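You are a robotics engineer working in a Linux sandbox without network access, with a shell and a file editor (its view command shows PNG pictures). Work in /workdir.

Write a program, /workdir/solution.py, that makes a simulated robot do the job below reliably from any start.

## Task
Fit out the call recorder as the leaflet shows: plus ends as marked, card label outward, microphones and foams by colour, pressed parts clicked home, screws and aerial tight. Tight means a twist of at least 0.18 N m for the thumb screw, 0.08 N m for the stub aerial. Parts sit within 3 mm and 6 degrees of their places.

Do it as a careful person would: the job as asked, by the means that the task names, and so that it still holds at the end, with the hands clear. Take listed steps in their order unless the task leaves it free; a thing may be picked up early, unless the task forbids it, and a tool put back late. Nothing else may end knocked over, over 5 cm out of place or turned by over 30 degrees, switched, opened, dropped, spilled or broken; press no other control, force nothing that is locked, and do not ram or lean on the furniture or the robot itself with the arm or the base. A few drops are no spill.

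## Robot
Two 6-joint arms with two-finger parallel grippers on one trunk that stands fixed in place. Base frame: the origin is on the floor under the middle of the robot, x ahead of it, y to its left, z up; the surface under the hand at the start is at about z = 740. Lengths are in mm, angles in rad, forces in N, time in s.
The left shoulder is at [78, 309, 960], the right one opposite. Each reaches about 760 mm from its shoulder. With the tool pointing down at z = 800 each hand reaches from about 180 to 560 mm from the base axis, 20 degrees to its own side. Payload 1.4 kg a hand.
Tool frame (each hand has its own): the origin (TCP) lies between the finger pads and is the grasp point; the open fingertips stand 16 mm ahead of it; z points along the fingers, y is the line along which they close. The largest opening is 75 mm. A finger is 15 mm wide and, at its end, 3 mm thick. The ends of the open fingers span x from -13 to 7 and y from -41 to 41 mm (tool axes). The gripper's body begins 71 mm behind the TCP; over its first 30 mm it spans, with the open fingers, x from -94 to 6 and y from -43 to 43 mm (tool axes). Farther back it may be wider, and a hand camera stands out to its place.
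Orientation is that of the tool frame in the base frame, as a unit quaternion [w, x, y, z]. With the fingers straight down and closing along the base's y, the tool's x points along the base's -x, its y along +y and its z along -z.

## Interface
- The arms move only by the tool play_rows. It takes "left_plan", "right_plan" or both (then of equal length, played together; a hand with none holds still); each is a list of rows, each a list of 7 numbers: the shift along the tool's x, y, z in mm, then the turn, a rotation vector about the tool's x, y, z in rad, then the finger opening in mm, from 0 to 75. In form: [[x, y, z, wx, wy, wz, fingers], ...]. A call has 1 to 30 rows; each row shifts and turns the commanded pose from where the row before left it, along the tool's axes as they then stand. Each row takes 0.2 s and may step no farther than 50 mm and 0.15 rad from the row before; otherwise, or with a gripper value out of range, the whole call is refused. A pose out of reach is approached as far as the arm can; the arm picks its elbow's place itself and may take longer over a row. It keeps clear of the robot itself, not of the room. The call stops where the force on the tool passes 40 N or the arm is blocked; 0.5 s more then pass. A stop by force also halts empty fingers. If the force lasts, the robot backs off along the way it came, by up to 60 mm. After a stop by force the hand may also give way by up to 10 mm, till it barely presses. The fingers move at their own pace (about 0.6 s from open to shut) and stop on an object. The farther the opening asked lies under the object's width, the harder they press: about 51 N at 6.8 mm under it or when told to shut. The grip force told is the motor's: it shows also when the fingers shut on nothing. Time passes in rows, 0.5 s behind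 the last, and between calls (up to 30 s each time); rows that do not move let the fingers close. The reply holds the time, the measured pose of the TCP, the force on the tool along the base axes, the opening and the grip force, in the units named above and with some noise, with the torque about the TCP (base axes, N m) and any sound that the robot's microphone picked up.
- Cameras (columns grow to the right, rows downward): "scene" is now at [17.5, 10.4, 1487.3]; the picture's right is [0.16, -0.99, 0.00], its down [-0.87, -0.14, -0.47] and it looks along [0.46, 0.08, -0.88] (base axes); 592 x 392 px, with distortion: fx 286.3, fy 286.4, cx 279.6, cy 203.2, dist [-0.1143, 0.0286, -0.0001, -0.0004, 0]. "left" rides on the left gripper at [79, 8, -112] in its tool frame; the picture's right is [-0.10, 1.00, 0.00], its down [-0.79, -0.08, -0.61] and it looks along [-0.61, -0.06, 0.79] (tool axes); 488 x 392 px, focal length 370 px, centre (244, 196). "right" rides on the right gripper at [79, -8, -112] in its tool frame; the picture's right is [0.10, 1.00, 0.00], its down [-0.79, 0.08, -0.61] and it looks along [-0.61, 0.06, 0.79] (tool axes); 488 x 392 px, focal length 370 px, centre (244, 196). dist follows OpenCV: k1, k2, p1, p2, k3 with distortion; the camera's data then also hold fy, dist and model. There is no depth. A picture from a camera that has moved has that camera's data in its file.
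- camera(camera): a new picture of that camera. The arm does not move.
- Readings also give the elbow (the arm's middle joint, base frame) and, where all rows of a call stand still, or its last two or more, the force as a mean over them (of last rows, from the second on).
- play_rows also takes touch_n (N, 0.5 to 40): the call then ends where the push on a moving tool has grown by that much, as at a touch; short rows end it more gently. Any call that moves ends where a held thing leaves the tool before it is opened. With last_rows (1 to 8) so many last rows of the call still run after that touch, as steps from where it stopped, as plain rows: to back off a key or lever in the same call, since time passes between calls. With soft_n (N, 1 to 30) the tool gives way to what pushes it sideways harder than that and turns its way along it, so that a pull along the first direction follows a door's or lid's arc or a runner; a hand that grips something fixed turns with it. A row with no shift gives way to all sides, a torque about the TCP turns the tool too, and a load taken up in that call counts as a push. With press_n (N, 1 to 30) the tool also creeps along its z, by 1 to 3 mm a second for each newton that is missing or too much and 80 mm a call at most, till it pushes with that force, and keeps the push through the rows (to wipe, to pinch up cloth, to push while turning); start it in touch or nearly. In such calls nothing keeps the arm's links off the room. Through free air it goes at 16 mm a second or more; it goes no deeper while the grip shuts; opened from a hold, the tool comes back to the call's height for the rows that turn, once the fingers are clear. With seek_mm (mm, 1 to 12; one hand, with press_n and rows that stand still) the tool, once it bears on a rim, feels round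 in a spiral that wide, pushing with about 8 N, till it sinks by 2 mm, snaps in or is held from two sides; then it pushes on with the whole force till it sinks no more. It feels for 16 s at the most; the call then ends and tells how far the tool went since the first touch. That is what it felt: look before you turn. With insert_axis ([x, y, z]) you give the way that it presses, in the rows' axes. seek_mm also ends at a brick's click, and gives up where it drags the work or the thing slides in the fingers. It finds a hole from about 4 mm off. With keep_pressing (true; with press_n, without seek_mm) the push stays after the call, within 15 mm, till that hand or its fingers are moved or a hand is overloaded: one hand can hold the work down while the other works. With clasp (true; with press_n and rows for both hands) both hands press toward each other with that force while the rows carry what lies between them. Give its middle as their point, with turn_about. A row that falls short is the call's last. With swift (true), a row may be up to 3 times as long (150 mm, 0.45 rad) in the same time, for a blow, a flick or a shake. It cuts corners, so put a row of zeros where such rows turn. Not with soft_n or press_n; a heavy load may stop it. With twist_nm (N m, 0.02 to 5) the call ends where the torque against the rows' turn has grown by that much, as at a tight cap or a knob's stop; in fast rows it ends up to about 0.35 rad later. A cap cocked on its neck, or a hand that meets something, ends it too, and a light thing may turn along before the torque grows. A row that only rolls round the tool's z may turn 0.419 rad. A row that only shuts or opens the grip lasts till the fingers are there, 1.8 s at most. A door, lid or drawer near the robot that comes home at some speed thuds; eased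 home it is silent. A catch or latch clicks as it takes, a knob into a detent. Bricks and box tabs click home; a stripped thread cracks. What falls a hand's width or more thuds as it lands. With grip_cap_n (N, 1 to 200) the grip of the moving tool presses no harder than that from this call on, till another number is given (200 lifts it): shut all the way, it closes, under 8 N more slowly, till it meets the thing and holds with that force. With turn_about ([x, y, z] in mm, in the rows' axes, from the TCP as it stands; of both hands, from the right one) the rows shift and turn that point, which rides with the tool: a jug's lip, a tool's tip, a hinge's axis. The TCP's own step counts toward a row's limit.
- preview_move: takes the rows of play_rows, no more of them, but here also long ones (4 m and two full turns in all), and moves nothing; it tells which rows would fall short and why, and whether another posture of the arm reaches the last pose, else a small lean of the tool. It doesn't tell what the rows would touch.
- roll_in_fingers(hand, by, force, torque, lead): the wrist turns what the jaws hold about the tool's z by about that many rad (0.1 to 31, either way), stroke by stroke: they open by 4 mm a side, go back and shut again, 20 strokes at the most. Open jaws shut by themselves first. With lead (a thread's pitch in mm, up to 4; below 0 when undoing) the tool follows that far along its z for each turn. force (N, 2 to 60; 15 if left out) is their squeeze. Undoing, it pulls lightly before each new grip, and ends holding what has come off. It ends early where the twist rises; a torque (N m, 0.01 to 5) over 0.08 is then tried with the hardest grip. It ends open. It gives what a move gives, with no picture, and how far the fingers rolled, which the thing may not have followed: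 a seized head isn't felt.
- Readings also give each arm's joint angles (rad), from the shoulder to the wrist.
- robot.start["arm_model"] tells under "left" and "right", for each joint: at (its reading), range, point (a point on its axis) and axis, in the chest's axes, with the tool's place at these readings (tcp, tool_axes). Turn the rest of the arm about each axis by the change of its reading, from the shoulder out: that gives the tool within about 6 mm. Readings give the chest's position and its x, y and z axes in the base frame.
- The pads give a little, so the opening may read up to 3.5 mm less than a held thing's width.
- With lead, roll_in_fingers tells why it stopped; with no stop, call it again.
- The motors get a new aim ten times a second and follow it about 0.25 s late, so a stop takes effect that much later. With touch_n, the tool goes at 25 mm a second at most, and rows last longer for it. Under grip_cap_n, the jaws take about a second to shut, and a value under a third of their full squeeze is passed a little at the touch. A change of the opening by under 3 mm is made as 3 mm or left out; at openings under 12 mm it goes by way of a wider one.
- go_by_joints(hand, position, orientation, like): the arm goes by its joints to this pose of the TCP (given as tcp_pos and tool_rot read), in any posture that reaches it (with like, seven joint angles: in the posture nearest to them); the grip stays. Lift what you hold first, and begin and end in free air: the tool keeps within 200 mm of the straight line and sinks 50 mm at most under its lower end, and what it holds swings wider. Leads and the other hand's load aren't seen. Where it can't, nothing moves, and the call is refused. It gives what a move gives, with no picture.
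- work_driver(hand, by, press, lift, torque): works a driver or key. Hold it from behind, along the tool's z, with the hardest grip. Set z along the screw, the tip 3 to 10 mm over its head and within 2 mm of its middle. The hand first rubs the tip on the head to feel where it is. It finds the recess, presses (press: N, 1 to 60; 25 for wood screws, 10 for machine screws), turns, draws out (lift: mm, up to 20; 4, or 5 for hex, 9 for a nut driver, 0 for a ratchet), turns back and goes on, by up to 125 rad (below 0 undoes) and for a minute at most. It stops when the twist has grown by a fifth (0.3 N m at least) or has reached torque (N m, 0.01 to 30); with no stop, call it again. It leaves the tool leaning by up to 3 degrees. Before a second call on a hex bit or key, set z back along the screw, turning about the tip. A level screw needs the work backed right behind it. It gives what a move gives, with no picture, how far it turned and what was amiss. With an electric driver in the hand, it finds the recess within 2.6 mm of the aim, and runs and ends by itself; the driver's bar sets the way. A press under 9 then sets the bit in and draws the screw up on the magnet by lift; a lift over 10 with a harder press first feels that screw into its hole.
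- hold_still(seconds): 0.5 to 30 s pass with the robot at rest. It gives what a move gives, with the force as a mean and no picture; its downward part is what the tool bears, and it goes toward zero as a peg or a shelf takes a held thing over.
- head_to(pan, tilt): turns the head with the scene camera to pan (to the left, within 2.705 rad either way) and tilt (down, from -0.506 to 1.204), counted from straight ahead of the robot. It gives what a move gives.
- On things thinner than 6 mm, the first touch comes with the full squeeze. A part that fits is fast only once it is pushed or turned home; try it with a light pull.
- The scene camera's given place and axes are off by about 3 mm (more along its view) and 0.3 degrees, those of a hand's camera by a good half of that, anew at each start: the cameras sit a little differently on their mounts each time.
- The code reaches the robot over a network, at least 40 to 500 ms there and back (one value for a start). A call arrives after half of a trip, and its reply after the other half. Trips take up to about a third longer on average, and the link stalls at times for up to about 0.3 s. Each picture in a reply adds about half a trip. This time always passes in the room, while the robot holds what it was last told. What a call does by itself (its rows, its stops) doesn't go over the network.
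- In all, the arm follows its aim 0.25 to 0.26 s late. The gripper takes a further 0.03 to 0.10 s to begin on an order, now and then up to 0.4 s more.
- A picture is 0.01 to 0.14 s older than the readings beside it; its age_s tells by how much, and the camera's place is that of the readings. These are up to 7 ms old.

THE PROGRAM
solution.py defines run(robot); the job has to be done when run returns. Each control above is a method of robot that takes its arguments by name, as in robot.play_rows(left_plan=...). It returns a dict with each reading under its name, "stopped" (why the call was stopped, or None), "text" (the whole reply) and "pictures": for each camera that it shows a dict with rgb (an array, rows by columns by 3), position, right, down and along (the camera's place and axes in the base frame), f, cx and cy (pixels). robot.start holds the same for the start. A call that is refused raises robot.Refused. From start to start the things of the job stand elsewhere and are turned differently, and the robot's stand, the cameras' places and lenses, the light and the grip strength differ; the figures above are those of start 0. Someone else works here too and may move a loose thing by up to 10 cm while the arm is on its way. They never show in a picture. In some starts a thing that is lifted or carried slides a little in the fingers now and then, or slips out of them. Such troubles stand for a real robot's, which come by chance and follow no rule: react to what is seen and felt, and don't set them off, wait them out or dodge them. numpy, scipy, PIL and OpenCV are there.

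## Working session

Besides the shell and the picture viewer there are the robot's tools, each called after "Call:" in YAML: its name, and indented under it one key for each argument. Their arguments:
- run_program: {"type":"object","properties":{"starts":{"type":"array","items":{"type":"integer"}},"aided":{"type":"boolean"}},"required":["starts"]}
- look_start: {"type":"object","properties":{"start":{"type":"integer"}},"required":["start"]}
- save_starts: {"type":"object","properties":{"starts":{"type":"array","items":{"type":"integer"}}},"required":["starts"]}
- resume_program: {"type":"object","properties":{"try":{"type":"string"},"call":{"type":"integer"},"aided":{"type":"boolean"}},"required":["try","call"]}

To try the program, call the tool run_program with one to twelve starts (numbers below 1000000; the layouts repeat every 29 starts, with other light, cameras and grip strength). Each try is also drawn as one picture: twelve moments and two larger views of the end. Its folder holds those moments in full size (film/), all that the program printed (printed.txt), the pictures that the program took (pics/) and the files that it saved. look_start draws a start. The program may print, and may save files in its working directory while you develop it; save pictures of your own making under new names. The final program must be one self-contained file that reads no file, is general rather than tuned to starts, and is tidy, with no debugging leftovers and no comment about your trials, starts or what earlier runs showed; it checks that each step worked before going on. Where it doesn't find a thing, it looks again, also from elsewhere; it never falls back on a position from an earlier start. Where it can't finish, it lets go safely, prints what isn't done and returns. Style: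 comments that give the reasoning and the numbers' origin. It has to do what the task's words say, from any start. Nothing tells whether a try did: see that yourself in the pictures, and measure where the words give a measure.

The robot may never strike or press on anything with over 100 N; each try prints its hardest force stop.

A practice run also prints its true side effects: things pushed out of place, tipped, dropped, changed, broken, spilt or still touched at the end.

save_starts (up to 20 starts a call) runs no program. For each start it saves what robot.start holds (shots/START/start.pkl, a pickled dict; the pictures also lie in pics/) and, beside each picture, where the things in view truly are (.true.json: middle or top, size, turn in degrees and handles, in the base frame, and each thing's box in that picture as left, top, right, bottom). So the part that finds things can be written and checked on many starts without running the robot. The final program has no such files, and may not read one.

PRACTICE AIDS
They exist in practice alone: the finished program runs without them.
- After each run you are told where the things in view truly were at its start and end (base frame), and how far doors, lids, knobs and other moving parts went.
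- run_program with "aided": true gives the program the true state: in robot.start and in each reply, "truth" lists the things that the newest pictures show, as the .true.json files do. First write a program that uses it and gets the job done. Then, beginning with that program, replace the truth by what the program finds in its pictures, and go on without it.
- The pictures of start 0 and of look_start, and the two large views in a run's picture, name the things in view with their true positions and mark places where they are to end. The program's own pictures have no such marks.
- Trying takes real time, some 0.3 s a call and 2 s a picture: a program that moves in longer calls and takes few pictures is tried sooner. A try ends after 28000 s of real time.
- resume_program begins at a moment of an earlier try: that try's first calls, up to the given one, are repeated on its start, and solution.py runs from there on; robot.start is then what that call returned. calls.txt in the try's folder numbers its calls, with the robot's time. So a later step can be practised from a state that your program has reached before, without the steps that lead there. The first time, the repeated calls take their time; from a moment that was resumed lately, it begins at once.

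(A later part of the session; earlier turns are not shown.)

```bash
cd /workdir && cat dev/p5_world.py
```

```text
from p4_arm import *

# ------------------------------------------------------------------- world
HEAD_TILT = 1.03        # with it the head's camera sees the table from edge to edge
RESTING = np.array([1, 1, 0.02, 0.001, 0.001, 0.012])       # scatter of a thing on a level top, for each mm sideways
TUMBLE = np.array([0, 0, 3, 0.15, 0.15, 0.1])               # and what is added where it may be caught aslant


class World:
    """What the robot believes of the room, and how it looks at it."""

    def __init__(self, robot):
        self.robot, self.belief = robot, Belief()
        self.arms = [Arm(robot, self.belief, name) for name in ("left", "right")]
        self.head = Body(self.belief, "head")
        self.told_head = camera_pose(robot.start["pictures"]["scene"])
        self.head.put(self.told_head, np.repeat([3.5, 0.005], 3))
        self.table = self.spots = None      # two opposite corners, and points all over it
        self.gains = {}
        self.things = []
        # They are looked for in this order: large and plain things first.
        self.case, self.lid = self.add("case", CASE), self.add("lid", LID)
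        self.board, self.block = self.add("board", BOARD), self.add("block", BLOCK)
        self.leaflet = self.add("leaflet", LEAFLET)
        self.foams = {c: self.add(c + " foam", kind) for c, kind in FOAMS.items()}
        self.microphones = {c: self.add(c + " microphone", kind) for c, kind in MICROPHONES.items()}
        self.cells = [self.add(f"cell {k + 1}", CELL) for k in range(4)]
        self.aerial = self.add("aerial", AERIAL)
        self.screws = [self.add(f"screw {k + 1}", SCREW) for k in range(2)]
        self.card, self.drier = self.add("card", CARD), self.add("drier", DRIER)
        for arm in self.arms:
            self.measure_mount(arm, robot.start["pictures"][arm.name])

    def add(self, name, kind):
        self.things.append(Body(self.belief, name, kind))
        return self.things[-1]

    def known(self, but=()):
        return [b for b in self.things if b.known and b not in but]

    def items(self, but=()):
        return [b.item for b in self.known(but)]

    def other(self, arm):
        return self.arms[arm is self.arms[0]]

    def held(self, arm):
        return next((b for b in self.things if b.parent is arm), None)

    def inside(self, points):
        """How far points lie inside the table's edge."""
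        return np.minimum(points[..., :2] - self.table[0], self.table[1] - points[..., :2]).min(-1)

    def ground(self, points, but=()):
        """The height of the top that lies under each point."""
        points = np.atleast_2d(points)
        z = np.full(len(points), TABLE)
        for b in self.known(but):
            for pose, half, _ in b.kind.solids if b.kind.big and b is not self.leaflet else ():
                if half[0] > 100 and half[1] > 15:
                    T = b.pose @ pose
                    over = (np.abs(apply(inv(T), points)[:, :2]) < half[:2]).all(1)
                    z[over] = np.maximum(z[over], T[2, 3] + half[2])
        return z

    # ---------------------------------------------------------- pictures
    def measure_mount(self, arm, picture):
        """Finds the camera's place on the hand from the fingers' outlines. It
        differs from the mean by about 1 mm, 2 mm along the view, and 2 mrad."""
        rgb = picture["rgb"].astype(np.float32)
        rgb *= PAINTS[MAT] / np.percentile(rgb.reshape(-1, 3), 70, axis=0).astype(np.float32)
        view = View(rgb, picture["f"], (picture["cx"] - 0.5, picture["cy"] - 0.5), MOUNT[arm.name])
        items = hand_meshes(arm.side, arm.width)
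        prior, x = np.diag(np.array([1, 1, 2.2, 0.0025, 0.0025, 0.0025]) ** -2.0), np.zeros(6)
        for reach, blur in ((12, 6), (8, 3), (6, 2), (4, 1.4), (3, 1), (3, 0.8)):
            view.pose, H, g = MOUNT[arm.name] @ nudge(x), prior.copy(), prior @ x
            for k in (0, 1):
                outline, local = Outline(view, items, k, most=300), inv(view.pose) @ items[k][1]
                outline.search(reach)
                now = outline.offsets(local)
                miss, weight = outline.match(now, blur)
                weight *= (np.linalg.norm(outline.step, axis=1) > 50) / (1 + blur ** 2)
                J = np.array([(outline.offsets(inv(nudge(d)) @ local) - now) / d.sum() for d in STEPS]).T
                H, g = H + J.T @ (J * weight[:, None]), g + J.T @ (weight * miss)
            x -= np.linalg.solve(H, g)
        arm.mount = MOUNT[arm.name] @ nudge(x)

    def look(self, carrier):
        """A new picture from an arm or the head, taken at rest."""
        if carrier is self.head:
            return self.view(carrier, self.robot.camera(camera="scene")["pictures"]["scene"])
        for _ in range(3):      # the joints creep on for about a second
            before, picture = carrier.told, self.robot.camera(camera=carrier.name)["pictures"][carrier.name]
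            carrier.take(self.robot.hold_still(seconds=0.5))
            log("still?", gap(before, carrier.told) * (1, 1, 1, 1e3, 1e3, 1e3))  # DEV
            if norm(gap(before, carrier.told)[:3]) < 0.5:
                break
        return self.view(carrier, picture)

    def view(self, carrier, picture):
        rgb, f = picture["rgb"].astype(np.float32), picture["f"]
        centre = np.array([picture["cx"], picture["cy"]]) - 0.5
        blind = np.zeros(rgb.shape[:2], np.uint8)
        if picture.get("dist") is not None:
            K = np.array([[f, 0, centre[0]], [0, picture["fy"], centre[1]], [0, 0, 1]])
            centre = centre + 30        # room for the corners, which the lens draws in
            maps = cv2.initUndistortRectifyMap(K, np.array(picture["dist"], float), None, np.array(
                [[f, 0, centre[0]], [0, f, centre[1]], [0, 0, 1]]), (rgb.shape[1] + 60, rgb.shape[0] + 60), cv2.CV_32FC1)
            rgb = np.maximum(cv2.remap(rgb, *maps, cv2.INTER_CUBIC, borderMode=cv2.BORDER_REPLICATE), 0)
            blind = cv2.remap(blind, *maps, cv2.INTER_NEAREST, borderValue=1)
        if carrier is self.head:
            told = camera_pose(picture)
            self.head.local, self.told_head = self.head.local @ inv(self.told_head) @ told, told
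        view = View(rgb, f, centre, None)
        view.carrier, view.blind = carrier, blind
        self.aim_view(view)
        for arm in self.arms:
            if arm is carrier:
                view.robot = [(mesh, inv(arm.mount) @ pose) for mesh, pose in hand_meshes(arm.side, arm.width)]
            else:
                balls = moved(inv(view.pose), arm.balls(arm.q, hand_balls(arm.width)))
                for ball in balls[balls[:, 2] > 40]:
                    u, v = np.clip(view.pixels(ball[:3]), -9999, 9999).astype(int)
                    cv2.circle(blind, (int(u), int(v)), int((1.25 * ball[3] + 8) * f / ball[2]) + 1, 1, -1)
        self.balance(view)
        return view

    def aim_view(self, view):
        view.pose = self.head.pose if view.carrier is self.head else view.carrier.pose @ view.carrier.mount

    def balance(self, view):
        """Scales the colours so that the bare table looks like MAT, and marks where the table is."""
        h, w = view.blind.shape
        spots = view.at_height(np.stack(np.meshgrid(np.arange(w), np.arange(h)), -1), TABLE)[..., :2]
        if self.table is None:
            bare = (np.abs(spots - (500, 0)) < (230, 520)).all(-1)      # within the arms' reach there is table
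        else:
            bare = view.table = self.inside(spots) > 12
        bare = bare & (view.blind == 0) & (Drawing(view, self.items()).owner == -1)
        if bare.sum() > 8000 or view.carrier not in self.gains:
            values = view.raw[bare if bare.sum() > 500 else view.blind == 0]
            level = values.sum(1)
            low, high = np.percentile(level, (40, 85))          # shadows and strays are left out
            self.gains[view.carrier] = PAINTS[MAT] / np.median(values[(level >= low) & (level <= high)], 0)
        view.develop(self.gains[view.carrier])
        if self.table is None:
            like = (misfit(cv2.blur(view.rgb, (3, 3)), MAT) < 0.8) & (view.blind == 0)
            like &= (np.abs(spots - (550, 0)) < (420, 720)).all(-1)
            like = cv2.morphologyEx(like.astype(np.uint8), cv2.MORPH_OPEN, np.ones((7, 7), np.uint8))
            _, labels, stats, _ = cv2.connectedComponentsWithStats(like)
            self.table = np.percentile(spots[labels == 1 + stats[1:, 4].argmax()], (0.1, 99.9), axis=0)
            self.table[1, 0] = 970      # glare can whiten the far part, which is out of reach anyway
            spots = np.mgrid[150:850:50, -700:701:50, TABLE:TABLE + 1].reshape(3, -1).T
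            self.spots = spots[self.inside(spots) > 10]
            self.spots[:, 2] += 15
            self.balance(view)

    # ----------------------------------------------------------- measuring
    def doubt(self, view, body):
        """How the filter's errors move a body against a camera, and the covariance
        of that motion with what one look may be off by: some tenths of a pixel
        in an outline mislead most along the line of sight."""
        centre = body.centre
        A = body.motion(centre) - view.carrier.motion(centre)
        ray = centre - view.pose[:3, 3]
        pixel_size = norm(ray) / view.f
        noise = np.diag(np.repeat([0.3 * pixel_size, (0.35 if body.kind.big else 0.7) * pixel_size / body.kind.size], 3) ** 2)
        noise[:3, :3] += np.outer(ray, ray) * ((0.6 if body.kind.big else 0.7) * pixel_size / body.kind.size) ** 2
        return A, A @ self.belief.cov @ A.T + noise

    def sight(self, view, body, moved_by=0.0, enough=0.42, guesses=()):
        """Measures a body in a view. If it may have slid, by `moved_by` mm, it may also have tilted, lie end for end
        or be at one of the poses `guesses`. Returns the share of its outline that was found, or 0 if that wasn't enough."""
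        self.aim_view(view)
        group = [body] + [b for b in self.known() if b.rides(body)]
        others, cov, slid = self.items(group), self.belief.cov, self.freedom(body) * moved_by
        # Each account is a pose, its further scatter, and how much better it has to fit than the first.
        twins = [body.pose @ body.kind.twin] if moved_by and body.kind.twin is not None and abs(body.pose[2, 2]) < 0.9 else []
        if moved_by and body.kind is SCREW and body.parent is None:
            twins = self.rests(view, body)
        accounts = [(body.pose, 0 * slid, 0.0)]
        if moved_by:
            accounts += [(T, slid, 0.06) for T in [*twins, *guesses, body.pose]]
            accounts += [(T, slid + TUMBLE, 0.1) for T in [body.pose, *guesses[:1]] if not body.kind.turns]
        enough *= 0.7 if body.kind.soft or body.kind in (BLOCK, BOARD) else 1      # foam and wood have faint edges
        best = -np.inf, 0.0, cov, body.local, None
        for k, (pose, spread, handicap) in enumerate(accounts):
            self.belief.cov, body.local = cov.copy(), inv(body.base) @ pose
            self.belief.loosen(body.slot, spread)
            A, S = self.doubt(view, body)
            found = fit(view, [b.item for b in group], others, body.centre, S)
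            if found and found[1] >= enough:
                x, support, H, count = found
                # Even a wrong outline finds some edges by chance; a long one that fits tells the more.
                merit = support - 0.004 * x @ np.linalg.solve(S, x)
                evidence = count * (merit - handicap - 0.7 * enough)
                if evidence > best[0]:
                    best = evidence, merit, self.belief.cov, body.local, (A, S, x, np.linalg.inv(np.linalg.inv(S) + H))
            if best[1] > 0.68 and k >= len(twins):
                break
        _, merit, self.belief.cov, body.local, measured = best
        if measured:
            self.belief.update(*measured)
            self.aim_view(view)
        return max(merit, 0.01) if measured else 0.0

    def rests(self, view, screw):
        """A screw's head looks much the same from all sides and its steel shaft hardly shows, so
        every way of resting is tried about the head. Returns the three that fit a view best."""
        head, others, found = apply(screw.pose, SCREW_HEAD), self.items([screw]), []
        uv, ground = view.project(head), self.ground(head, [screw])[0]
        for tilt, height in SCREW.rests[:3 if ground < TABLE + 25 else 4]:      # the last is in a hole
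            for yaw in np.arange(16) * np.pi / 8 if 0 < tilt < 3 else [0]:
                T = turn(yaw * Z) @ turn(tilt * Y) @ shift(-SCREW_HEAD)
                z = ground + height - apply(T, SCREW.middle)[2]
                outline = Outline(view, [(SCREW.mesh, shift(view.at_height(uv, z)) @ T)] + others, 0, 8)
                for score, d in outline.slide(12, 1) if outline.count >= 12 else ():
                    found.append((np.sqrt(outline.count) * (score - 0.2), shift(view.at_height(uv + d, z)) @ T))
        return [T for _, T in sorted(found, key=lambda f: -f[0])[:3]]

    def shares(self, view):
        """How much of each known thing a view should show, 0 to 1; nothing of small things far off."""
        self.aim_view(view)
        things, owner, out = self.known(), Drawing(view, self.items()).owner, {}
        for body in things:
            local = apply(inv(view.pose) @ body.pose, body.kind.dots[0])
            uv = view.pixels(local)
            own = [k for k, b in enumerate(things) if b is body or b.rides(body)]
            out[body] = np.mean(((uv > 2) & (uv < view.size - 3)).all(1) & (local[:, 2] < (700 if body.kind.big else 480))
                                & (local[:, 2] > 40) & np.isin(pixel(owner, uv), own) & (pixel(view.blind, uv) == 0))
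        return out

    def review(self, view):
        """Measures all that a hand's view should show, and searches it for what is missing."""
        shares = self.shares(view)
        for body in self.known([self.leaflet]):
            if shares[body] > (0.25 if body.kind.big else 0.55) and not (body.fitted and not body.kind.big):
                if self.sight(view, body, 3 if body.sure else 6):
                    body.sure = True
                elif shares[body] > (0.6 if body.kind.big else 0.7) and not (body.fitted or isinstance(body.parent, Arm)):
                    if not body.sure:
                        self.lose(body)
                    body.sure = False
        for body, rivals in self.search(view, [b for b in self.things if not b.known and not b.kind.big]).items():
            if self.shares(view)[body] > 0.55:
                body.known = body.sure = bool(self.sight(view, body, 3, guesses=rivals))
        local = apply(inv(view.pose), self.spots)
        uv, drawing = view.pixels(local), Drawing(view, self.items())
        seen = (((uv > 25) & (uv < view.size - 25)).all(1) & (local[:, 2] > 0) & (local[:, 2] < 480)
                & (pixel(drawing.near, uv) * (local[:, 2] - 25) < 1) & (pixel(view.blind, uv) == 0))
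        for body in self.things:
            body.unseen = (body.unseen | body.sure) & (~seen | body.known)

    def lose(self, body):
        """A thing isn't where it was thought to be; it may be anywhere."""
        log("lost", body.name)
        body.local, body.parent = body.pose, None
        body.known = body.sure = False

    def freedom(self, body):
        """How a body may shift and turn, in its parent's axes, for each mm that it slides."""
        if isinstance(body.parent, Arm):        # flat pads hold it in their plane, where it slides mostly downward
            x, _, z = np.maximum(np.abs(body.base[2, :3]), 0.4)
            return np.array([x, 0, z, 0, 0.005, 0] if body is self.card else [x, 0.05, z, 0.003, 0.03, 0.01])
        if body is self.leaflet:
            return np.array([2, 2, 0.5, 0.001, 0.004, 0.01])        # its stand isn't known exactly
        if body.kind.big:
            return RESTING * (1, 1, 1, 0.1, 0.1, 0.6)
        return np.array([1, 1, 0.15, 0.01, 0.01, 0.035])

    # ----------------------------------------------------------- searching
    def candidates(self, clues, body):
        """The likeliest ways for a body to rest in a view: [(score, mean, pose), ...]."""
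        view, kind = clues.view, body.kind
        maps = clues.maps(kind)
        radius = kind.size * view.f / max(view.pose[2, 3] - TABLE, 60) * 0.85
        heat = cv2.GaussianBlur(np.maximum(maps[0].max(0), 0), (0, 0), 0.3 * radius)
        v, u = np.nonzero((heat >= cv2.dilate(heat, np.ones((5, 5), np.uint8))) & (heat > 0.04))
        seeds = np.c_[u, v][np.argsort(-heat[v, u])]
        seeds = seeds[:5 if kind.big else 16]
        spread = square(9) * 0.65 * radius
        uv, seed = (seeds[:, None] + spread).reshape(-1, 2), np.repeat(np.arange(len(seeds)), len(spread))
        levels = [TABLE] if kind.big else np.unique(np.r_[TABLE, self.ground(view.at_height(uv, TABLE + 25), [body]).round(1)])
        found = {}
        for r, (tilt, height) in enumerate(kind.rests if len(uv) else ()):
            centres = np.vstack([view.at_height(uv, z + height) for z in levels])
            z = centres[:, 2] - height
            fits = kind.big | (np.abs(self.ground(centres, [body]) - z) < 0.2)
            if height < kind.length / 2 - 1 and not tilt:
                fits &= z > TABLE + 25          # sunk into a hole, which only the block and the case have
            centres, owner = centres[fits], np.tile(seed, len(levels))[fits]
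            if body is self.leaflet:
                yaws = [0.0]                    # it faces the robot
            else:
                yaws = np.arange(0, 2 * np.pi / max(kind.turns, 1), np.pi / 8) if tilt or kind.turns else [0.0]
            for yaw in yaws if len(centres) else ():
                total = clues.weigh(kind, maps, turn(yaw * Z) @ turn(tilt * Y), centres, 2)[0]
                for s in np.unique(owner):
                    k = np.where(owner == s, total, -np.inf).argmax()
                    key = (s, r, len(yaws) > 1 and int(yaw / np.pi * 2 + 0.01))
                    if key not in found or total[k] > found[key][0]:
                        found[key] = total[k], centres[k], yaw, tilt
        out = []
        for _, centre, yaw, tilt in sorted(found.values(), key=lambda f: -f[0])[:8]:
            for step in (1, 0.6, 0.35, 0.2, 0.1):
                centres = centre + np.c_[square(5) * kind.size * 0.2 * step, np.zeros(25)]
                tries = [(clues.weigh(kind, maps, turn(a * Z) @ turn(tilt * Y), centres), a)
                         for a in (yaw + step * np.array([0, -0.25, 0.25]) if tilt or kind.turns else [yaw])]
                (total, mean, _), yaw = max(tries, key=lambda t: t[0][0].max())
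                centre = centres[total.argmax()]
            # Where it is a close call, a thing that can stand is taken to stand.
            out.append((total.max() * (1 if tilt else 1.1), mean[total.argmax()], shift(centre) @ turn(yaw * Z) @ turn(tilt * Y) @ shift(-kind.middle)))
        return sorted(out, key=lambda c: -c[0])

    def search(self, view, bodies):
        """Looks for unknown bodies anywhere in a view. Parts resemble each other, so whichever explains
        most takes its place first. Returns those found, each with other ways in which it may rest there."""
        if not bodies:
            return {}
        self.aim_view(view)
        clues, found = Clues(view, self.items(), 1 if view.carrier is self.head else 4), {}
        queue = [[np.inf, None, b] for b in bodies]
        while queue:
            # Large things come first and in their order, as the others lie on and behind them.
            _, poses, body = queue[0] if queue[0][2].kind.big else max(queue, key=lambda e: e[0])
            if poses is None:
                scores, means, poses = zip(*(self.candidates(clues, body) or [(0, 0, None)]))
                for e in queue:
                    if e[2].kind is body.kind:
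                        e[:2] = scores[0], poses
                if means[0] < (0.5 if body.kind.big else 0.12):
                    queue = [e for e in queue if e[2].kind is not body.kind]
                continue
            queue = [[score, None, b] for score, _, b in queue if b is not body]
            self.anchor(view, body, poses[0])
            if body.kind.big:
                self.sight(view, body, enough=0.25)
            if body is self.lid:
                self.read_lid(view)
            clues.explain(self.items(), view.window(body.kind.mesh, body.pose, 6))
            found[body] = [T for T in poses if norm(apply(T, body.kind.middle) - body.centre) < body.kind.size
                           and T[:3, 2] @ body.pose[:3, 2] < 0.97][:4]
        return found

    def read_lid(self, view):
        """Only its lettering tells the lid's sides apart. The bold line is on its -y side."""
        ink = []
        for y in (-34, 34):
            strip = apply(inv(view.pose) @ self.lid.pose, np.c_[square(40) * (70, 16) + (0, y), np.full(1600, 23)])
            grey = pixel(view.rgb.sum(-1), view.pixels(strip))
            ink.append(np.maximum(grey - np.median(grey), 0).mean())
        log("ink", ink)  # DEV
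        if ink[1] > ink[0]:
            self.lid.local = self.lid.local @ turn(np.pi * Z)

    def anchor(self, view, body, pose):
        """Puts a body where a view shows it; sideways it shares that camera's errors."""
        body.put(pose, np.zeros(6))
        A = view.carrier.motion(body.centre) * np.array([1, 1, 0, 0, 0, 1])[:, None]
        cov = self.belief.cov
        cov[body.slot] = A @ cov
        cov[:, body.slot] = cov @ A.T
        self.belief.loosen(body.slot, self.freedom(body) * (2 + 0.005 * norm(body.centre - view.pose[:3, 3])))
```

```bash
cd /workdir && cat dev/p7_hands.py
```

```text
from p6_plan import *

# ---------------------------------------------------------------- handling
GRASP = np.array([0, 0, 12.0])      # the point between the pads that is aimed


class Trouble(Exception):
    """A step did not come off; the robot looks again and tries anew."""


class Hands:
    """Looking for things, taking them and putting them down."""

    def __init__(self, robot):
        self.robot = robot
        self.world = World(robot)
        self.planner = Planner(self.world)
        self.glances = []       # (point, direction) of the looks taken so far
        self.trying = None      # (body, tool's pose) while a hand goes for something
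        self.grips = {}         # the grip in which each arm last took something
        for arm in self.world.arms:
            arm.resync()

    # ------------------------------------------------------------ moving
    def park(self, arm):
        """Out to the side, where the head's camera sees past the arm; a full hand stays over the table."""
        place = (330, 480 * arm.side, 900) if self.world.held(arm) else (130, 560 * arm.side, 1010)
        q = angles(inv(arm.stand) @ shift(place) @ turn(arm.side * np.arctan2(abs(place[1]) - 300, place[0] - 60) * Z) @ DOWN)
        if np.abs(arm.q - q)[:3].max() > 0.1:
            self.travel(arm, q, rest=0)

    def go(self, arm, path, rest=2):
        if path is None:
            raise Trouble("there is no way for the arm")
        if not arm.follow(path, rest):
            raise Trouble(arm.reply["stopped"])

    def travel(self, arm, goal, rest=2):
        """Goes through free air. One arm works at a time."""
        if goal is None:
            raise Trouble("it is out of reach")
        self.go(arm, next(filter(None, (self.planner.route(arm, goal, room) for room in (25, 10, 3))), None), rest)
        if rest > 1 and np.abs(arm.q - goal).max() > 0.05:
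            log("astray", arm.q - goal)
            if not self.world.held(arm):
                arm.resync()
            self.go(arm, [goal], rest)

    def glide(self, arm, T, step=10.0, rest=2):
        self.go(arm, arm.line(T, step), rest)

    def hover(self, stance, body):
        """Brings the open hand over a stance and makes sure that the body is still there."""
        arm, self.trying = stance.arm, (body, stance.tool)
        self.park(self.world.other(arm))
        arm.resync()
        arm.grip = 75
        self.travel(arm, arm.solve(stance.raised(HOVER), 0.03))
        self.look(arm, body)
        if not body.sure:
            raise Trouble(f"the {body.name} is not where it was")

    def rise(self, arm, height=HOVER):
        """Draws the hand straight up, as far as the arm can, and away from the trunk."""
        stance = Stance(arm, None, arm.pose, 0, 0)
        stance.up += X * (8 - Obstacles(TRUNK).clearance(moved(arm.pose, PALM), far=8, table=False)) / 20
        self.go(arm, arm.line(stance.raised(height), 7) or arm.line(stance.raised(height / 2), 7)
                or [arm.q - (0, height / 450, 0, 0, 0, 0)], 0)

    def recover(self):
        """After any trouble: notes what has failed or fallen, and raises the hands clear."""
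        self.planner.failed += [self.trying] if self.trying else []
        self.trying = None
        for arm in self.world.arms:
            arm.take(self.robot.hold_still(seconds=0.5))
            body = self.world.held(arm)
            if body and not self.gripping(arm, body):
                self.world.lose(body)
                body = None
            arm.load, arm.bias = Z * (body.kind.weight if body else 0), np.zeros(6)
            if not body and arm.grip < arm.width:
                arm.set_grip(min(arm.width + 10, 75), grip_cap_n=200)
            if arm.pose[2, 3] < TABLE + 130:
                self.rise(arm)

    # ----------------------------------------------------------- looking
    def survey(self):
        """Searches the whole table with the head's camera for the things that are missing."""
        world = self.world
        for arm in world.arms:
            self.park(arm)
        self.robot.head_to(pan=0.0, tilt=HEAD_TILT)
        view = world.look(world.head)
        for body in world.known([world.leaflet]):
            if body.kind.big:
                world.sight(view, body, enough=0.4)
        world.search(view, [b for b in world.things if not b.known and b is not world.card])
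        log("survey", view)
        if world.card.unseen is None and world.board.known:
            # The card is too small for this camera, but its holder is at one end of the board.
            clues = Clues(view, world.items(), 1)
            maps, near = clues.maps(CARD), np.c_[square(5) * 3, np.zeros(25)]
            world.board.local = max((world.board.pose @ turn(a * Z) for a in FLIPS), key=lambda T: clues.weigh(
                CARD, maps, T, apply(T @ HOLDER, CARD.middle) + near)[0].max())
            world.card.put(world.board.pose @ HOLDER, np.r_[1, 1, 0.5, 0.02, 0.02, 0.02], world.board)
        for body in world.things:
            if body.unseen is None:
                body.unseen = np.ones(len(world.spots), bool)

    def inspect(self, point):
        """Looks at a point from 340 mm with a hand's camera, from a new side each time."""
        world, options = self.world, []
        for arm in [a for a in world.arms if world.held(a)] or world.arms:
            ray = arm.mount[:3, :3] @ unit((0, -0.18, 1))       # the fingers hide the picture's lower half
            radial = turn(np.arctan2(*(point - arm.foot[:3, 3])[1::-1]) * Z)
            obstacles, hand = self.planner.obstacles(), self.planner.riders(arm)
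            for tilt in (-0.35, 0, 0.3, 0.6):
                for spin in (0, -0.9, 0.9, -1.7, 1.7):
                    R = radial @ turn(-tilt * Y) @ turn(spin * Z) @ DOWN
                    way = apply(R, ray)
                    q = arm.solve(shift(point - apply(R, arm.mount[:3, 3]) - 340 * way) @ R, 0.15)
                    if q is not None and obstacles.clearance(arm.balls(q, hand), far=41) > 40:
                        stale = sum(max(0.7 - norm(way - w), 0) for p, w in self.glances if norm(p - point) < 60)
                        options.append((2 * way[2] + 2 * stale + 0.15 * norm(q - arm.q), len(options), arm, q, way))
        if not options:
            return
        _, _, arm, q, way = min(options)
        self.glances.append((point, way))
        self.park(world.other(arm))
        if not world.held(arm):
            arm.grip = 75
        self.travel(arm, q)
        view = world.look(arm)
        world.review(view)
        log("inspect", arm.name, point, "doubt:", [b.name for b in world.things if not b.sure], view)

    def locate(self):
        """Makes sure of all things: first where each is thought to be, then where
        it was last, then by the head's camera, and at last all over the table."""
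        world, looks, surveys = self.world, {}, 0
        for _ in range(80):
            doubtful = [b for b in world.things if not b.sure and b is not world.leaflet]
            body = next((b for b in doubtful if b.known), None) or next((b for b in doubtful if b.unseen.any()), None)
            if body is None:
                return
            looks[body] = looks.get(body, 0) + 1
            if body.known and looks[body] % 4 == 0:
                world.lose(body)
            elif body.known or (looks[body] == 1 and norm(body.centre) > 100):
                self.inspect(np.r_[body.centre[:2], np.clip(body.centre[2], TABLE, TABLE + 50)])
            elif surveys < 2:
                surveys += 1
                self.survey()
            else:
                left = np.flatnonzero(body.unseen)
                k = left[np.linalg.norm(world.spots[left] - body.centre, axis=1).argmin()]
                body.unseen[k] = False
                self.inspect(world.spots[k])

    def look(self, arm, *bodies, slid=4.0, guesses=()):
        """Takes a picture, and measures the large things and `bodies` in it. A body that
        should show well and doesn't is in doubt. Returns which of them were found."""
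        world = self.world
        view = world.look(arm)
        shares, found = world.shares(view), {}
        for body in world.known([world.leaflet]):
            if body in bodies:
                found[body] = world.sight(view, body, slid if shares[body] > 0.1 and not body.fitted else 0, guesses=guesses)
                body.sure &= bool(found[body] or body.fitted or body.parent is arm or shares[body] < 0.3)
            elif body.kind.big and shares[body] > 0.05:
                world.sight(view, body, enough=0.45)
        log("look", arm.name, [(b.name, round(found.get(b, -1), 2), round(shares.get(b, -1), 2)) for b in bodies], view)
        return [bool(found.get(b)) for b in bodies]

    # ------------------------------------------------------------ taking
    def follow_up(self, body, stance):
        """The stance like this one, now that the body's pose is known better."""
        swivels = (0, -0.25, 0.25, -0.5, 0.5) if stance.swivel else (0,)
        stances = self.planner.stances(stance.arm, body, body.pose, stance.grip, self.planner.obstacles([body]),
                                       swivels=swivels, strict=False)
        if not stances:
            raise Trouble("there is no room for the hand")
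        return min(stances, key=lambda s: s.cost + 4 * norm(gap(s.tool, stance.tool)[3:]))

    def approach(self, body, stance):
        """Brings the open fingers round a body, looking twice on the way."""
        arm = stance.arm
        self.hover(stance, body)
        stance = self.follow_up(body, stance)
        arm.grip = stance.opening
        if norm(gap(arm.pose, stance.raised(HOVER)) * (1, 1, 1, 60, 60, 60)) > 12:
            self.travel(arm, arm.solve(stance.raised(HOVER), 0.03), rest=1)
        # The hand trails its command by up to 7 mm, so it is trimmed before it has less room than that.
        hand, obstacles = hand_balls(stance.opening), self.planner.obstacles()
        top = max([h + 7 for h in (14, 21, 28, 35) if obstacles.clearance(moved(stance.raised(h), hand), table=False) < 7] + [14])
        self.glide(arm, stance.raised(max(top, 25)))
        self.look(arm, body)
        body.sure = True
        stance = self.follow_up(body, stance)
        if top < 25:
            arm.trim(GRASP, stance.raised(25), (3.5, 6, 0.06, 0.06), 3)
        for height in np.linspace(top, 0, 1 + int(np.ceil(top / 15))):
            if height < max(top, 25):
                self.glide(arm, stance.raised(max(height, 1)), 4)
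            miss = arm.trim(GRASP, stance.raised(height), (1.8, 3, 0.04, 0.04) if height else (1.5, 1.5, 0.04, 0.04))
            # Once the fingers are down on both sides, the pads will make up for a miss across them.
            off = gap(stance.tool @ shift(GRASP), arm.pose @ shift(GRASP))
            if miss > 2.5 and (height or norm(off[:3] / (4, 7, 3.5)) > 1 or norm(off[3:]) > 0.12):
                log("at grip", height, gap(stance.tool, arm.pose))
                raise Trouble(f"the fingers did not get round the {body.name}")
        log("at grip", top, gap(stance.tool, arm.pose))
        return stance

    def gripping(self, arm, body):
        """Whether the hand still holds a body. The light grip on a foam doesn't show in the motor's force."""
        if body.kind.soft:
            return "left the tool" not in arm.heard or self.look(arm, body)[0]
        return arm.reply[arm.name + "_grip_force"] > 5 and arm.width > 0.4

    def shut(self, body, stance, force=200):
        """Grips a body, and checks its width; the pads give by up to 3.5 mm."""
        arm, width = stance.arm, stance.grip.width
        if body.kind.soft:
            self.pinch(arm, width)
        else:
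            arm.set_grip(0, grip_cap_n=force)
        arm.heard = ""
        log("shut", arm.width, arm.reply[arm.name + "_grip_force"])
        if not (self.gripping(arm, body) and -5 < arm.width - width < 2.5):
            body.sure = False
            raise Trouble(f"the fingers shut to {arm.width:.1f} mm on the {body.name}")

    def pinch(self, arm, width):
        """Dents a foam by about 1.7 mm, which carries it; at 3 mm its bore no longer takes the microphone.
        The fingers overshoot by up to 1.5 mm and make no small steps, so they are set anew till it is right."""
        order = width - 1
        for _ in range(12):
            for opening in (order + 4.5, order, order):
                arm.grip = opening
                arm.play([arm.aim] * 2)
            miss = arm.width - width + 1.7
            log(" pinch", order, arm.width)
            if abs(miss) < 0.5:
                break
            order -= 0.5 * miss

    def take(self, body, stance):
        """Shuts the fingers that stand round a body."""
        arm = stance.arm
        self.shut(body, stance)
        local = inv(arm.pose) @ body.pose
        if not body.kind.big:
            # The pads have turned and centred it between them.
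            due = inv(stance.grip.pose)
            axis = due[:3, 2] if abs(due[1, 2]) > 0.9 else local[:3, 2] * (1, 0, 1)
            pivot = apply(stance.grip.pose, (-1, 0, 9)) * Z
            local = frame(due[:3, 0], axis, apply(local, pivot) * (1, 0, 1)) @ shift(-pivot)
        body.put(arm.pose @ local, (1.2, 0.5, 1, 0.01, 0.025, 0.015), arm)
        self.grips[arm], self.trying = stance.grip, None

    def lift(self, body, stance):
        """Takes a body up from where it rests. The pads set flat things straight; at round ones it looks."""
        stance = self.approach(body, stance)
        arm, rest = stance.arm, body.pose
        lay = inv(arm.pose) @ rest
        self.take(body, stance)
        arm.load, arm.load_at = Z * body.kind.weight, apply(body.local, body.kind.middle)
        self.glide(arm, stance.raised(HOVER), 6)
        log("lifted", gap(stance.raised(HOVER), arm.pose))
        if not body.kind.turns:
            # A short thing may be jammed askew as it lay, and a foam may have stayed behind.
            self.look(arm, body, guesses=[arm.pose @ lay] + [rest] * body.kind.soft)
            log("in hand", gap(inv(stance.grip.pose), body.local), errs(self.world, [body]))
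            if norm(body.centre - apply(rest, body.kind.middle)) < HOVER / 3:
                self.world.lose(body)
                raise Trouble(f"the {body.name} did not come along")

    def placing(self, arm, goals):
        """The best stance to put the held body at one of the goals, as it now lies in the hand."""
        body = self.world.held(arm)
        grip, obstacles = Grip(inv(body.local), self.grips[arm].width), self.planner.obstacles([body])
        stances = [s for goal in goals for s in self.planner.stances(arm, body, goal, grip, obstacles, True, strict=False)]
        return min(stances, key=lambda s: s.cost, default=None)

    def relax(self, arm):
        """Takes the lead for a load or a push off the joints, so that the hand doesn't jump when it opens."""
        arm.load = np.zeros(3)
        arm.step([], np.zeros(0))

    def let_go(self, arm, opening, parent=None):
        """Opens, draws back and looks how the body has come to rest."""
        body = self.world.held(arm)
        self.relax(arm)
        pose = body.pose
        arm.set_grip(opening)
        body.put(pose, np.zeros(6), parent)
        self.world.belief.loosen(body.slot, self.world.freedom(body) * 2 + (0, 0, 1.5, 0.01, 0.01, 0))
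        self.draw_back(arm, body)

    def draw_back(self, arm, body):
        self.trying = None
        self.rise(arm)
        arm.grip = 75
        arm.play([arm.aim] * 3)
        body.sure = self.look(arm, *[b for b in (body.parent, body) if b])[-1]

    def set_down(self, arm, goal):
        """Puts the held body on the table."""
        body, stance = self.world.held(arm), self.placing(arm, [goal])
        if stance is None:
            raise Trouble(f"the {body.name} can't be put there")
        there = stance.tool @ body.local
        self.travel(arm, arm.solve(stance.raised(HOVER), 0.03))
        self.look(arm, body)
        stance.tool = there @ inv(body.local)
        self.glide(arm, stance.raised(10), 8, 1)
        self.glide(arm, stance.raised(-1), 3)
        log("down", gap(stance.tool, arm.pose), arm.reply[arm.name + "_force"])
        high = apply(body.pose, body.kind.mesh.points)[:, 2].min() - apply(there, body.kind.mesh.points)[:, 2].min()
        if high > 1:
            arm.dip(apply(body.local, body.kind.middle), high + 1)
        self.let_go(arm, stance.opening)

    def drag(self, body):
        """Draws a body that no grip can take over the table, with the shut fingertips."""
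        plan = self.planner.rake(body)
        if plan:
            self.hover(plan[0], body)
            plan = self.planner.rake(body)
        if plan is None:
            raise Trouble(f"the {body.name} is out of reach")
        stance, way = plan
        arm, before = stance.arm, body.centre
        log("drag", body.name, arm.name, stance.cost, way, stance.tool[:3, 2], stance.tool[:3, 0], apply(stance.tool, FINGERTIP) - before, truth_line(body))
        self.park(self.world.other(arm))
        arm.grip = 0
        self.travel(arm, arm.solve(stance.raised(HOVER)))
        self.glide(arm, stance.raised(8), 8)
        arm.trim(FINGERTIP, stance.raised(8), (2, 3, 0.05, 0.05), 4)
        self.glide(arm, stance.tool, 4, 0)
        # The soft wrist needs a lead both for the push and for the pull, which is about half of push and weight.
        push = min(2 + 2 * body.kind.weight, 8)
        path, arm.load_at = arm.line(shift(way) @ stance.tool, 4), FINGERTIP
        for arm.load, part in ((-Z * push / 2, [arm.q]), (-Z * push, [arm.q]), (unit(way) * (push + body.kind.weight) / 2 - Z * push, path)):
            self.go(arm, part, 1)
            log(" dragging", apply(arm.pose, FINGERTIP) - before, arm.reply[arm.name + "_force"])
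        self.relax(arm)
        body.put(shift(way * 0.7) @ body.pose, self.world.freedom(body) * norm(way) / 4)
        self.draw_back(arm, body)
        log("dragged", body.sure, body.centre - before, truth_line(body))
        body.sure = False       # it may have rolled on, or stayed behind
```

```bash
cd /workdir && sed -n 1,290p dev/p8_job.py
```

```text
from p7_hands import *

# --------------------------------------------------------------------- job

class Place:
    """Where a part goes on its host. It first meets the host `entry` mm over that place,
    finds its way in from `capture` mm aside (along the host's x and y), and then rests `loose`
    mm over it till it is pushed (with `push` N at most) or turned (to `torque` N m)."""

    def __init__(self, name, parts, host, local, entry, capture, loose, push=0.0, clicks=False, torque=0.0):
        self.name, self.parts, self.host, self.local = name, parts, host, local
        self.entry, self.capture, self.loose = entry, capture * np.ones(2), loose
        self.push, self.clicks, self.torque = push, clicks, torque
        self.kind, self.part = parts[0].kind, None      # part: the one that is fitted here
        self.lead = self.kind.middle if self.kind is CELL else np.zeros(3)      # the point that is aimed
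        self.searches = 0       # how often its part has been searched for in vain
        self.misses = 0         # how often the held part has not gone in
        self.pushes = 0         # how often it has had the full push
        self.turned = 0.0       # how far it has been screwed in, in rad
        self.felt = False       # whether it has clicked, or stopped the turning hand

    @property
    def pose(self):
        return self.host.pose @ self.local

    def goals(self):
        """Both ends of the drier are alike."""
        flips = (0, np.pi) if self.kind is DRIER else (0,)
        return [self.pose @ about(self.kind.middle, np.r_[0, 0, 0, a, 0, 0]) for a in flips]

    def miss(self, part):
        """How far a part is from here sideways and upward, and by what angle."""
        way = part.centre - apply(self.pose, self.kind.middle)
        if self.kind.turns:
            return norm(way[:2]), way[2], norm(gap(self.pose, part.pose)[3:])
        return norm(way[:2]), way[2], min(np.arccos(np.clip(goal[:3, 2] @ part.pose[:3, 2], -1, 1)) for goal in self.goals())

    def holds(self, part):
        """Whether a part rests in the mouth of this place."""
        aside, high, angle = self.miss(part)
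        if self.kind.big:
            return aside < 4 and high < self.loose + 2 and angle < 0.04
        return aside < 6 + 10 * angle and -6 < high < self.loose + 5 and angle < 0.25


class Aim:
    """A held part on its way to a place, and how it is to be turned there."""

    def __init__(self, stance, part, place):
        self.arm, self.part, self.place = stance.arm, part, place
        self.spin = inv(place.pose) @ stance.tool @ part.local
        self.lead = apply(inv(self.spin), place.lead)       # the aimed point, on the part

    @property
    def tip(self):
        """The aimed point, on the tool."""
        return apply(self.part.local, self.lead)

    @property
    def over(self):
        """Where that point is, counted from where it is to end."""
        return apply(self.part.pose, self.lead) - apply(self.place.pose @ self.spin, self.lead)

    def tool(self, height, aside=(0, 0)):
        return shift(*aside, height) @ self.place.pose @ self.spin @ inv(self.part.local)

    def trim(self, height, aside, within, **options):
        """Sets the part at this height, to `within` mm sideways."""
        kind = self.part.kind
        yaw = 0.005 if kind.big else 0.02 if kind.turns or kind is CELL else 0.2
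        self.arm.trim(self.tip, self.tool(height, aside), (within, 1.8, 0.012 if kind.big else 0.03, yaw), **options)

    def poise(self, height, aside):
        """Sets the part so that a dip will bring it to the mouth at `aside`. Returns where it will truly come."""
        drift, entry = self.arm.arc(self.tip)[0][:2], self.place.entry
        self.trim(height, aside - drift * (height - entry), max(0.35 * self.place.capture.min(), 0.4), drift=drift)
        return self.over[:2] + drift * (self.over[2] - entry)

    def dip(self, height):
        self.arm.dip(self.tip, self.over[2] - height)

    def probe(self, height):
        """Whether the part gets down to this height. It goes in dips that press with some 5 N where they meet a rim."""
        lead, stalls = 5 / (STIFF[1] * self.arm.arc(self.tip)[1] ** 2), 0
        while self.over[2] > height and stalls < 2:
            before = self.over[2]
            self.dip(max(min(before, max(self.place.entry, before - 4.5)) - lead, height - 4.5))
            stalls += before - self.over[2] < 1.5
        return self.over[2] < height


class Job(Hands):
    """Fits out the recorder."""

    def __init__(self, robot):
        super().__init__(robot)
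        w = self.world
        # In the leaflet's order. A push fit takes 25 N at most.
        self.places = [Place("cell", w.cells, w.case, shift(*xy, 22) @ turn(HALF * Y) @ shift(-CELL.middle), 18, 2, 8, 32, True)
                       for xy in CRADLES]
        self.places += [Place("card", [w.card], w.case, shift(*SLOT, FLOOR), 11, (4, 0.8), 5, 32, True),
                        Place("drier", [w.drier], w.case, shift(*RING, FLOOR), 9, 1.2, 0, 8),
                        Place("lid", [w.lid], w.case, shift(0, BOSSES[0][1], RIM - 6), 6, 1.2, 0, 12)]
        self.places += [Place("thumb screw", w.screws, w.lid, shift(x, 0, 0), 23, 1.6, 5.7, torque=0.18) for x, _ in BOSSES]
        self.places += [Place("aerial", [w.aerial], w.case, shift(*STUD, DECK), 9, 1.4, 3, torque=0.08)]
        self.places += [Place(c + " microphone", [w.microphones[c]], w.case, shift(*xy, DECK - 12), 12, 1.8, 2, 32, True)
                        for c, xy in SOCKETS.items()]
        self.places += [Place(c + " foam", [w.foams[c]], w.case, shift(*xy, 69), 24, 2.2, 1.5, 32, True) for c, xy in SOCKETS.items()]

    # ---------------------------------------------------------- planning
    def puts(self, part, goals, keys):
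        """Of the (arm, grip) in `keys`, those that can put a part at a goal, with their costs."""
        obstacles, out = self.planner.obstacles([part]), {}
        for arm, grip in keys:
            costs = [s.cost for goal in goals for s in self.planner.stances(arm, part, goal, grip, obstacles, placing=True)]
            if costs:
                out[arm, grip] = min(costs)
        return out

    def direct(self, part, place, takes, choosy=True):
        """(cost, stance) of the best way to take a part and fit it in one go, or None.
        A screw's head is too short to be swivelled into line by the pads."""
        keys = [key for key, s in takes.items() if not choosy or (s.grip.fits and not (s.swivel and part.kind is SCREW))]
        puts = self.puts(part, place.goals(), keys)
        return min(((takes[key].cost + cost, takes[key]) for key, cost in puts.items()), key=lambda t: t[0], default=None)

    def stops(self, part, tilts, avoid=()):
        """Poses on the table, at these tilts, where a part may be laid down for a while; best first, with their costs."""
        world, kind = self.world, part.kind
        obstacles, reach = self.planner.obstacles([part], extra=avoid), min(kind.size, 60)
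        step, yaws = (20, 12) if kind.big else (40, 8)
        spots = np.mgrid[280:580:step, -480:481:step, TABLE:TABLE + 1].reshape(3, -1).T
        room = obstacles.distances(np.c_[spots + 12 * Z, np.full(len(spots), reach)], far=60, table=False)
        room = np.minimum(room, world.inside(spots) - reach - 40)       # round things may roll
        far = np.max([np.linalg.norm((spots - arm.foot[:3, 3])[:, :2], axis=1) for arm in world.arms], 0)
        cost = np.maximum(far - 480, 0) / 60 + 30 / np.maximum(room, 1)
        for k, tilt in itertools.product([k for k in np.argsort(cost) if room[k] > 12], tilts):
            lying = turn(tilt * Y) @ shift(-kind.middle)
            lying[2, 3] -= apply(lying, kind.mesh.points)[:, 2].min()
            for yaw in np.arange(yaws) * 2 * np.pi / yaws if tilt or kind.turns else [0]:
                pose = shift(spots[k]) @ turn(yaw * Z) @ lying
                balls = moved(pose, kind.balls)
                if not kind.big or min(obstacles.clearance(balls, table=False), world.inside(balls).min() - 15) > 12:
                    yield cost[k], pose

    def detour(self, part, takes, place=None, avoid=()):
        """(cost, stance, pose) of the best way to lay a part down elsewhere, or None.
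        It costs 100 more if the part can't be taken from there straight to its place."""
        planner, obstacles = self.planner, self.planner.obstacles([part])
        ends = self.puts(part, place.goals(), [(a, g) for a in self.world.arms for g in GRIPS[part.kind] if g.fits]) if place else {}
        starts, finals, options = sorted(takes, key=lambda key: takes[key].cost), sorted(ends, key=ends.get), []
        tilts = {part.kind.tilts[0], min(part.kind.tilts, key=lambda tilt: abs(np.cos(tilt) - part.pose[2, 2]))}
        for cost, pose in itertools.islice(self.stops(part, tilts, avoid), 1000 if part.kind.big else 300):
            puts = ((takes[a, g], s) for a, g in starts[:20] for s in planner.stances(a, part, pose, g, obstacles, placing=True))
            for take, put in itertools.islice(puts, 1):
                onward = (s.cost + ends[a, g] for a, g in finals for s in planner.stances(a, part, pose, g, obstacles)[:1])
                options.append((cost + take.cost + put.cost + min(itertools.islice(onward, 4), default=100 * bool(place)), take, pose))
            if sum(o[0] < 100 for o in options) > (40 if part.kind.big else 12) or len(options) > (400 if part.kind.big else 80):
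                break
        return min((o for o in options if norm(gap(part.pose, o[2]) * (1, 1, 1, 80, 80, 0)) > 30 or o[0] < 100),
                   key=lambda o: o[0], default=None)

    def relay(self, part, detour):
        """Carries out a detour; with none, drags the part."""
        if detour is None:
            return self.drag(part)
        _, stance, pose = detour
        log("relay", part.name, stance.arm.name, round(_, 1), pose[:3, 3], pose[:3, 2])
        self.lift(part, stance)
        self.set_down(stance.arm, pose)

    def put_aside(self, arm):
        """Lays down whatever a hand holds: as it rests, or else aslant, so that it tips over the last bit."""
        body = self.world.held(arm)
        for tilt in body.kind.tilts + ([-0.15, 0.15] if body.kind.big else [1.2, 1.9, 0.8, 2.3, 0.4, 2.7]):
            for _, pose in itertools.islice(self.stops(body, [tilt]), 300):
                if self.placing(arm, [pose]):
                    return self.set_down(arm, pose)
        raise Trouble(f"there is nowhere to put the {body.name}")

    def fetch(self, parts, place):
        """Takes one of these parts in a grip that will fit it, or brings one nearer to that."""
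        takes = {p: self.planner.takes(p) for p in parts}
        plans = [(*plan, p) for p in parts for plan in [self.direct(p, place, takes[p])] if plan]
        if not plans:
            part = max(parts, key=lambda p: len(takes[p]))
            if part is self.world.card:
                return self.place_case()
            detour = self.detour(part, takes[part], place)
            makeshift = (detour is None or detour[0] > 100) and self.direct(part, place, takes[part], choosy=False)
            if not makeshift:
                return self.relay(part, detour)
            plans = [(*makeshift, part)]
        cost, stance, part = min(plans, key=lambda plan: plan[0])
        log("=====", place.name, part.name, stance.arm.name, round(cost, 1), stance.tool[:3, 2], truth_line(part))
        place.misses, place.pushes, place.turned, place.felt = 0, 0, 0.0, False
        self.lift(part, stance)

    # ------------------------------------------------------------ the case
    def awkwardness(self, pose):
        """What speaks against working on the case at this pose: each place has to be
        in reach of an upright hand, best of the one on whose side its part lies."""
        world, cost = self.world, 0.0
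        feet = np.array([arm.foot[:2, 3] for arm in world.arms])
        for place in self.places:
            if place.part is None:
                local = place.local if place.host is world.case else self.places[6].local @ place.local
                far = np.linalg.norm(apply(pose @ local, place.lead)[:2] - feet, axis=1)
                near = np.linalg.norm(np.mean([p.centre[:2] for p in place.parts], 0) - feet, axis=1).argmin()
                limit = 470 if place.torque else 490
                cost += max(far.min() - limit, 0) / 3 + np.clip(far[near] - limit, 0, 60) / 150
        return cost

    def card_cost(self, pose, takes):
        """The card can't be laid down, so with the case at this pose one of its `takes` has to fit it."""
        goal, trunk = pose @ self.places[4].local, Obstacles(TRUNK)
        return min((0.4 * (take.cost + put.cost) - 2 for (arm, grip), take in takes.items() for put in
                    self.planner.stances(arm, self.world.card, goal, grip, trunk, placing=True)), default=20 * bool(takes))

    def place_case(self):
        """One step toward having the case within reach. Returns whether it is there."""
        world, planner, case = self.world, self.planner, self.world.case
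        small = [b for b in world.known() if not b.kind.big and not b.rides(case) and b.parent is None]
        large = planner.obstacles([case] + small + [b for b in world.known() if b.rides(case)])
        corners = np.array([(x, y, 0) for x in (-115, 115) for y in (-81, 81)])
        rim = np.array([(*(a + (b - a) * t)[:2], 8, 3) for a, b in zip(corners[[0, 1, 3, 2]], corners[[1, 3, 2, 0]])
                        for t in np.arange(0, 1, 0.1)])

        def outlook(pose):
            own = Obstacles([slab((-115, 115), (-81, 81), (0, 60))])
            blocking = [b for b in small if own.clearance(moved(inv(pose) @ b.pose, b.kind.balls), table=False) < 22]
            return self.awkwardness(pose), large.clearance(moved(pose, rim), far=70, table=False), blocking

        options = []
        for x, y, yaw in np.mgrid[310:480:20, -200:201:25, 0:6.28:np.pi / 12].reshape(3, -1).T:
            pose = shift(x, y, TABLE) @ turn(yaw * Z)
            if world.inside(apply(pose, corners)).min() > 25 and self.awkwardness(pose) < 5:
                cost, room, blocking = outlook(pose)
                if room > 14:
                    options.append((cost + 20 / room + 1.2 * len(blocking) + 1, len(options), pose, blocking))
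        cards = planner.takes(world.card) if world.card.known and not world.card.fitted else {}
        staying = self.awkwardness(case.pose) + self.card_cost(case.pose, cards)
        log("case: staying", staying, "best", [round(o[0], 1) for o in sorted(options)[:3]])
        if not options or staying < min(options)[0] + 1:
            return True
        takes, best = planner.takes(case), None
        for cost, _, pose, blocking in sorted(options)[:200]:
            if best and cost > best[0] - 1.5:
                break
            cost += self.card_cost(pose, cards)
            obstacles = planner.obstacles([case] + blocking)
            for (arm, grip), take in sorted(takes.items(), key=lambda t: t[1].cost)[:12]:
                for put in planner.stances(arm, case, pose, grip, obstacles, placing=True)[:1]:
                    total = cost + 0.4 * (take.cost + put.cost)
                    if best is None or total < best[0]:
                        best = total, take, pose, blocking
        if staying < (best[0] - 1.5 if best else 8):
            return True
        if best is None:
            self.drag(case)
            return False
        _, take, pose, blocking = best
        log("case to", pose[:2, 3], yaw_of(pose), take.arm.name, take.grip.width, take.tool[:3, 2], [b.name for b in blocking])
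        if blocking:
            avoid = [(pose @ shift(0, 0, 25), np.array([125, 91, 25]), False)]
            self.relay(blocking[0], self.detour(blocking[0], planner.takes(blocking[0]), avoid=avoid))
        else:
            self.lift(case, take)
            self.set_down(take.arm, pose)
        return False

    # ------------------------------------------------------------- fitting
    def line_up(self, aim):
        """Brings the held part over its place, and looks at both."""
        world, arm, part, place = self.world, aim.arm, aim.part, aim.place
        hosts = [world.case] + [place.host] * (place.host is not world.case)
        # The lid comes down a little away from the deck, whose top is 12 mm over the rim.
        # The card is looked at beside its slot, which looks like its edge.
        clear, away = {LID: (12, 3), CARD: (place.entry + 3, 16)}.get(part.kind, (place.entry, 0))
        shy = -away * world.case.pose[:2, 1]
        self.park(world.other(arm))
        self.travel(arm, arm.solve(aim.tool(clear + 30, shy), 0.03))
        self.look(arm, *hosts, part)
        if not (self.gripping(arm, part) and world.case.sure):
            raise Trouble(f"the {part.name} or the case is not where it was")
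        shy *= part is world.lid
        self.glide(arm, aim.tool(clear + 14, shy), 8, 0)
        self.glide(arm, aim.tool(clear + 6, shy), 3)
        self.look(arm, *hosts, *[part] * (part is not world.card), slid=1.5)
        log("in hand", gap(inv(self.grips[arm].pose), part.local), errs(world, [*hosts, part]))
```

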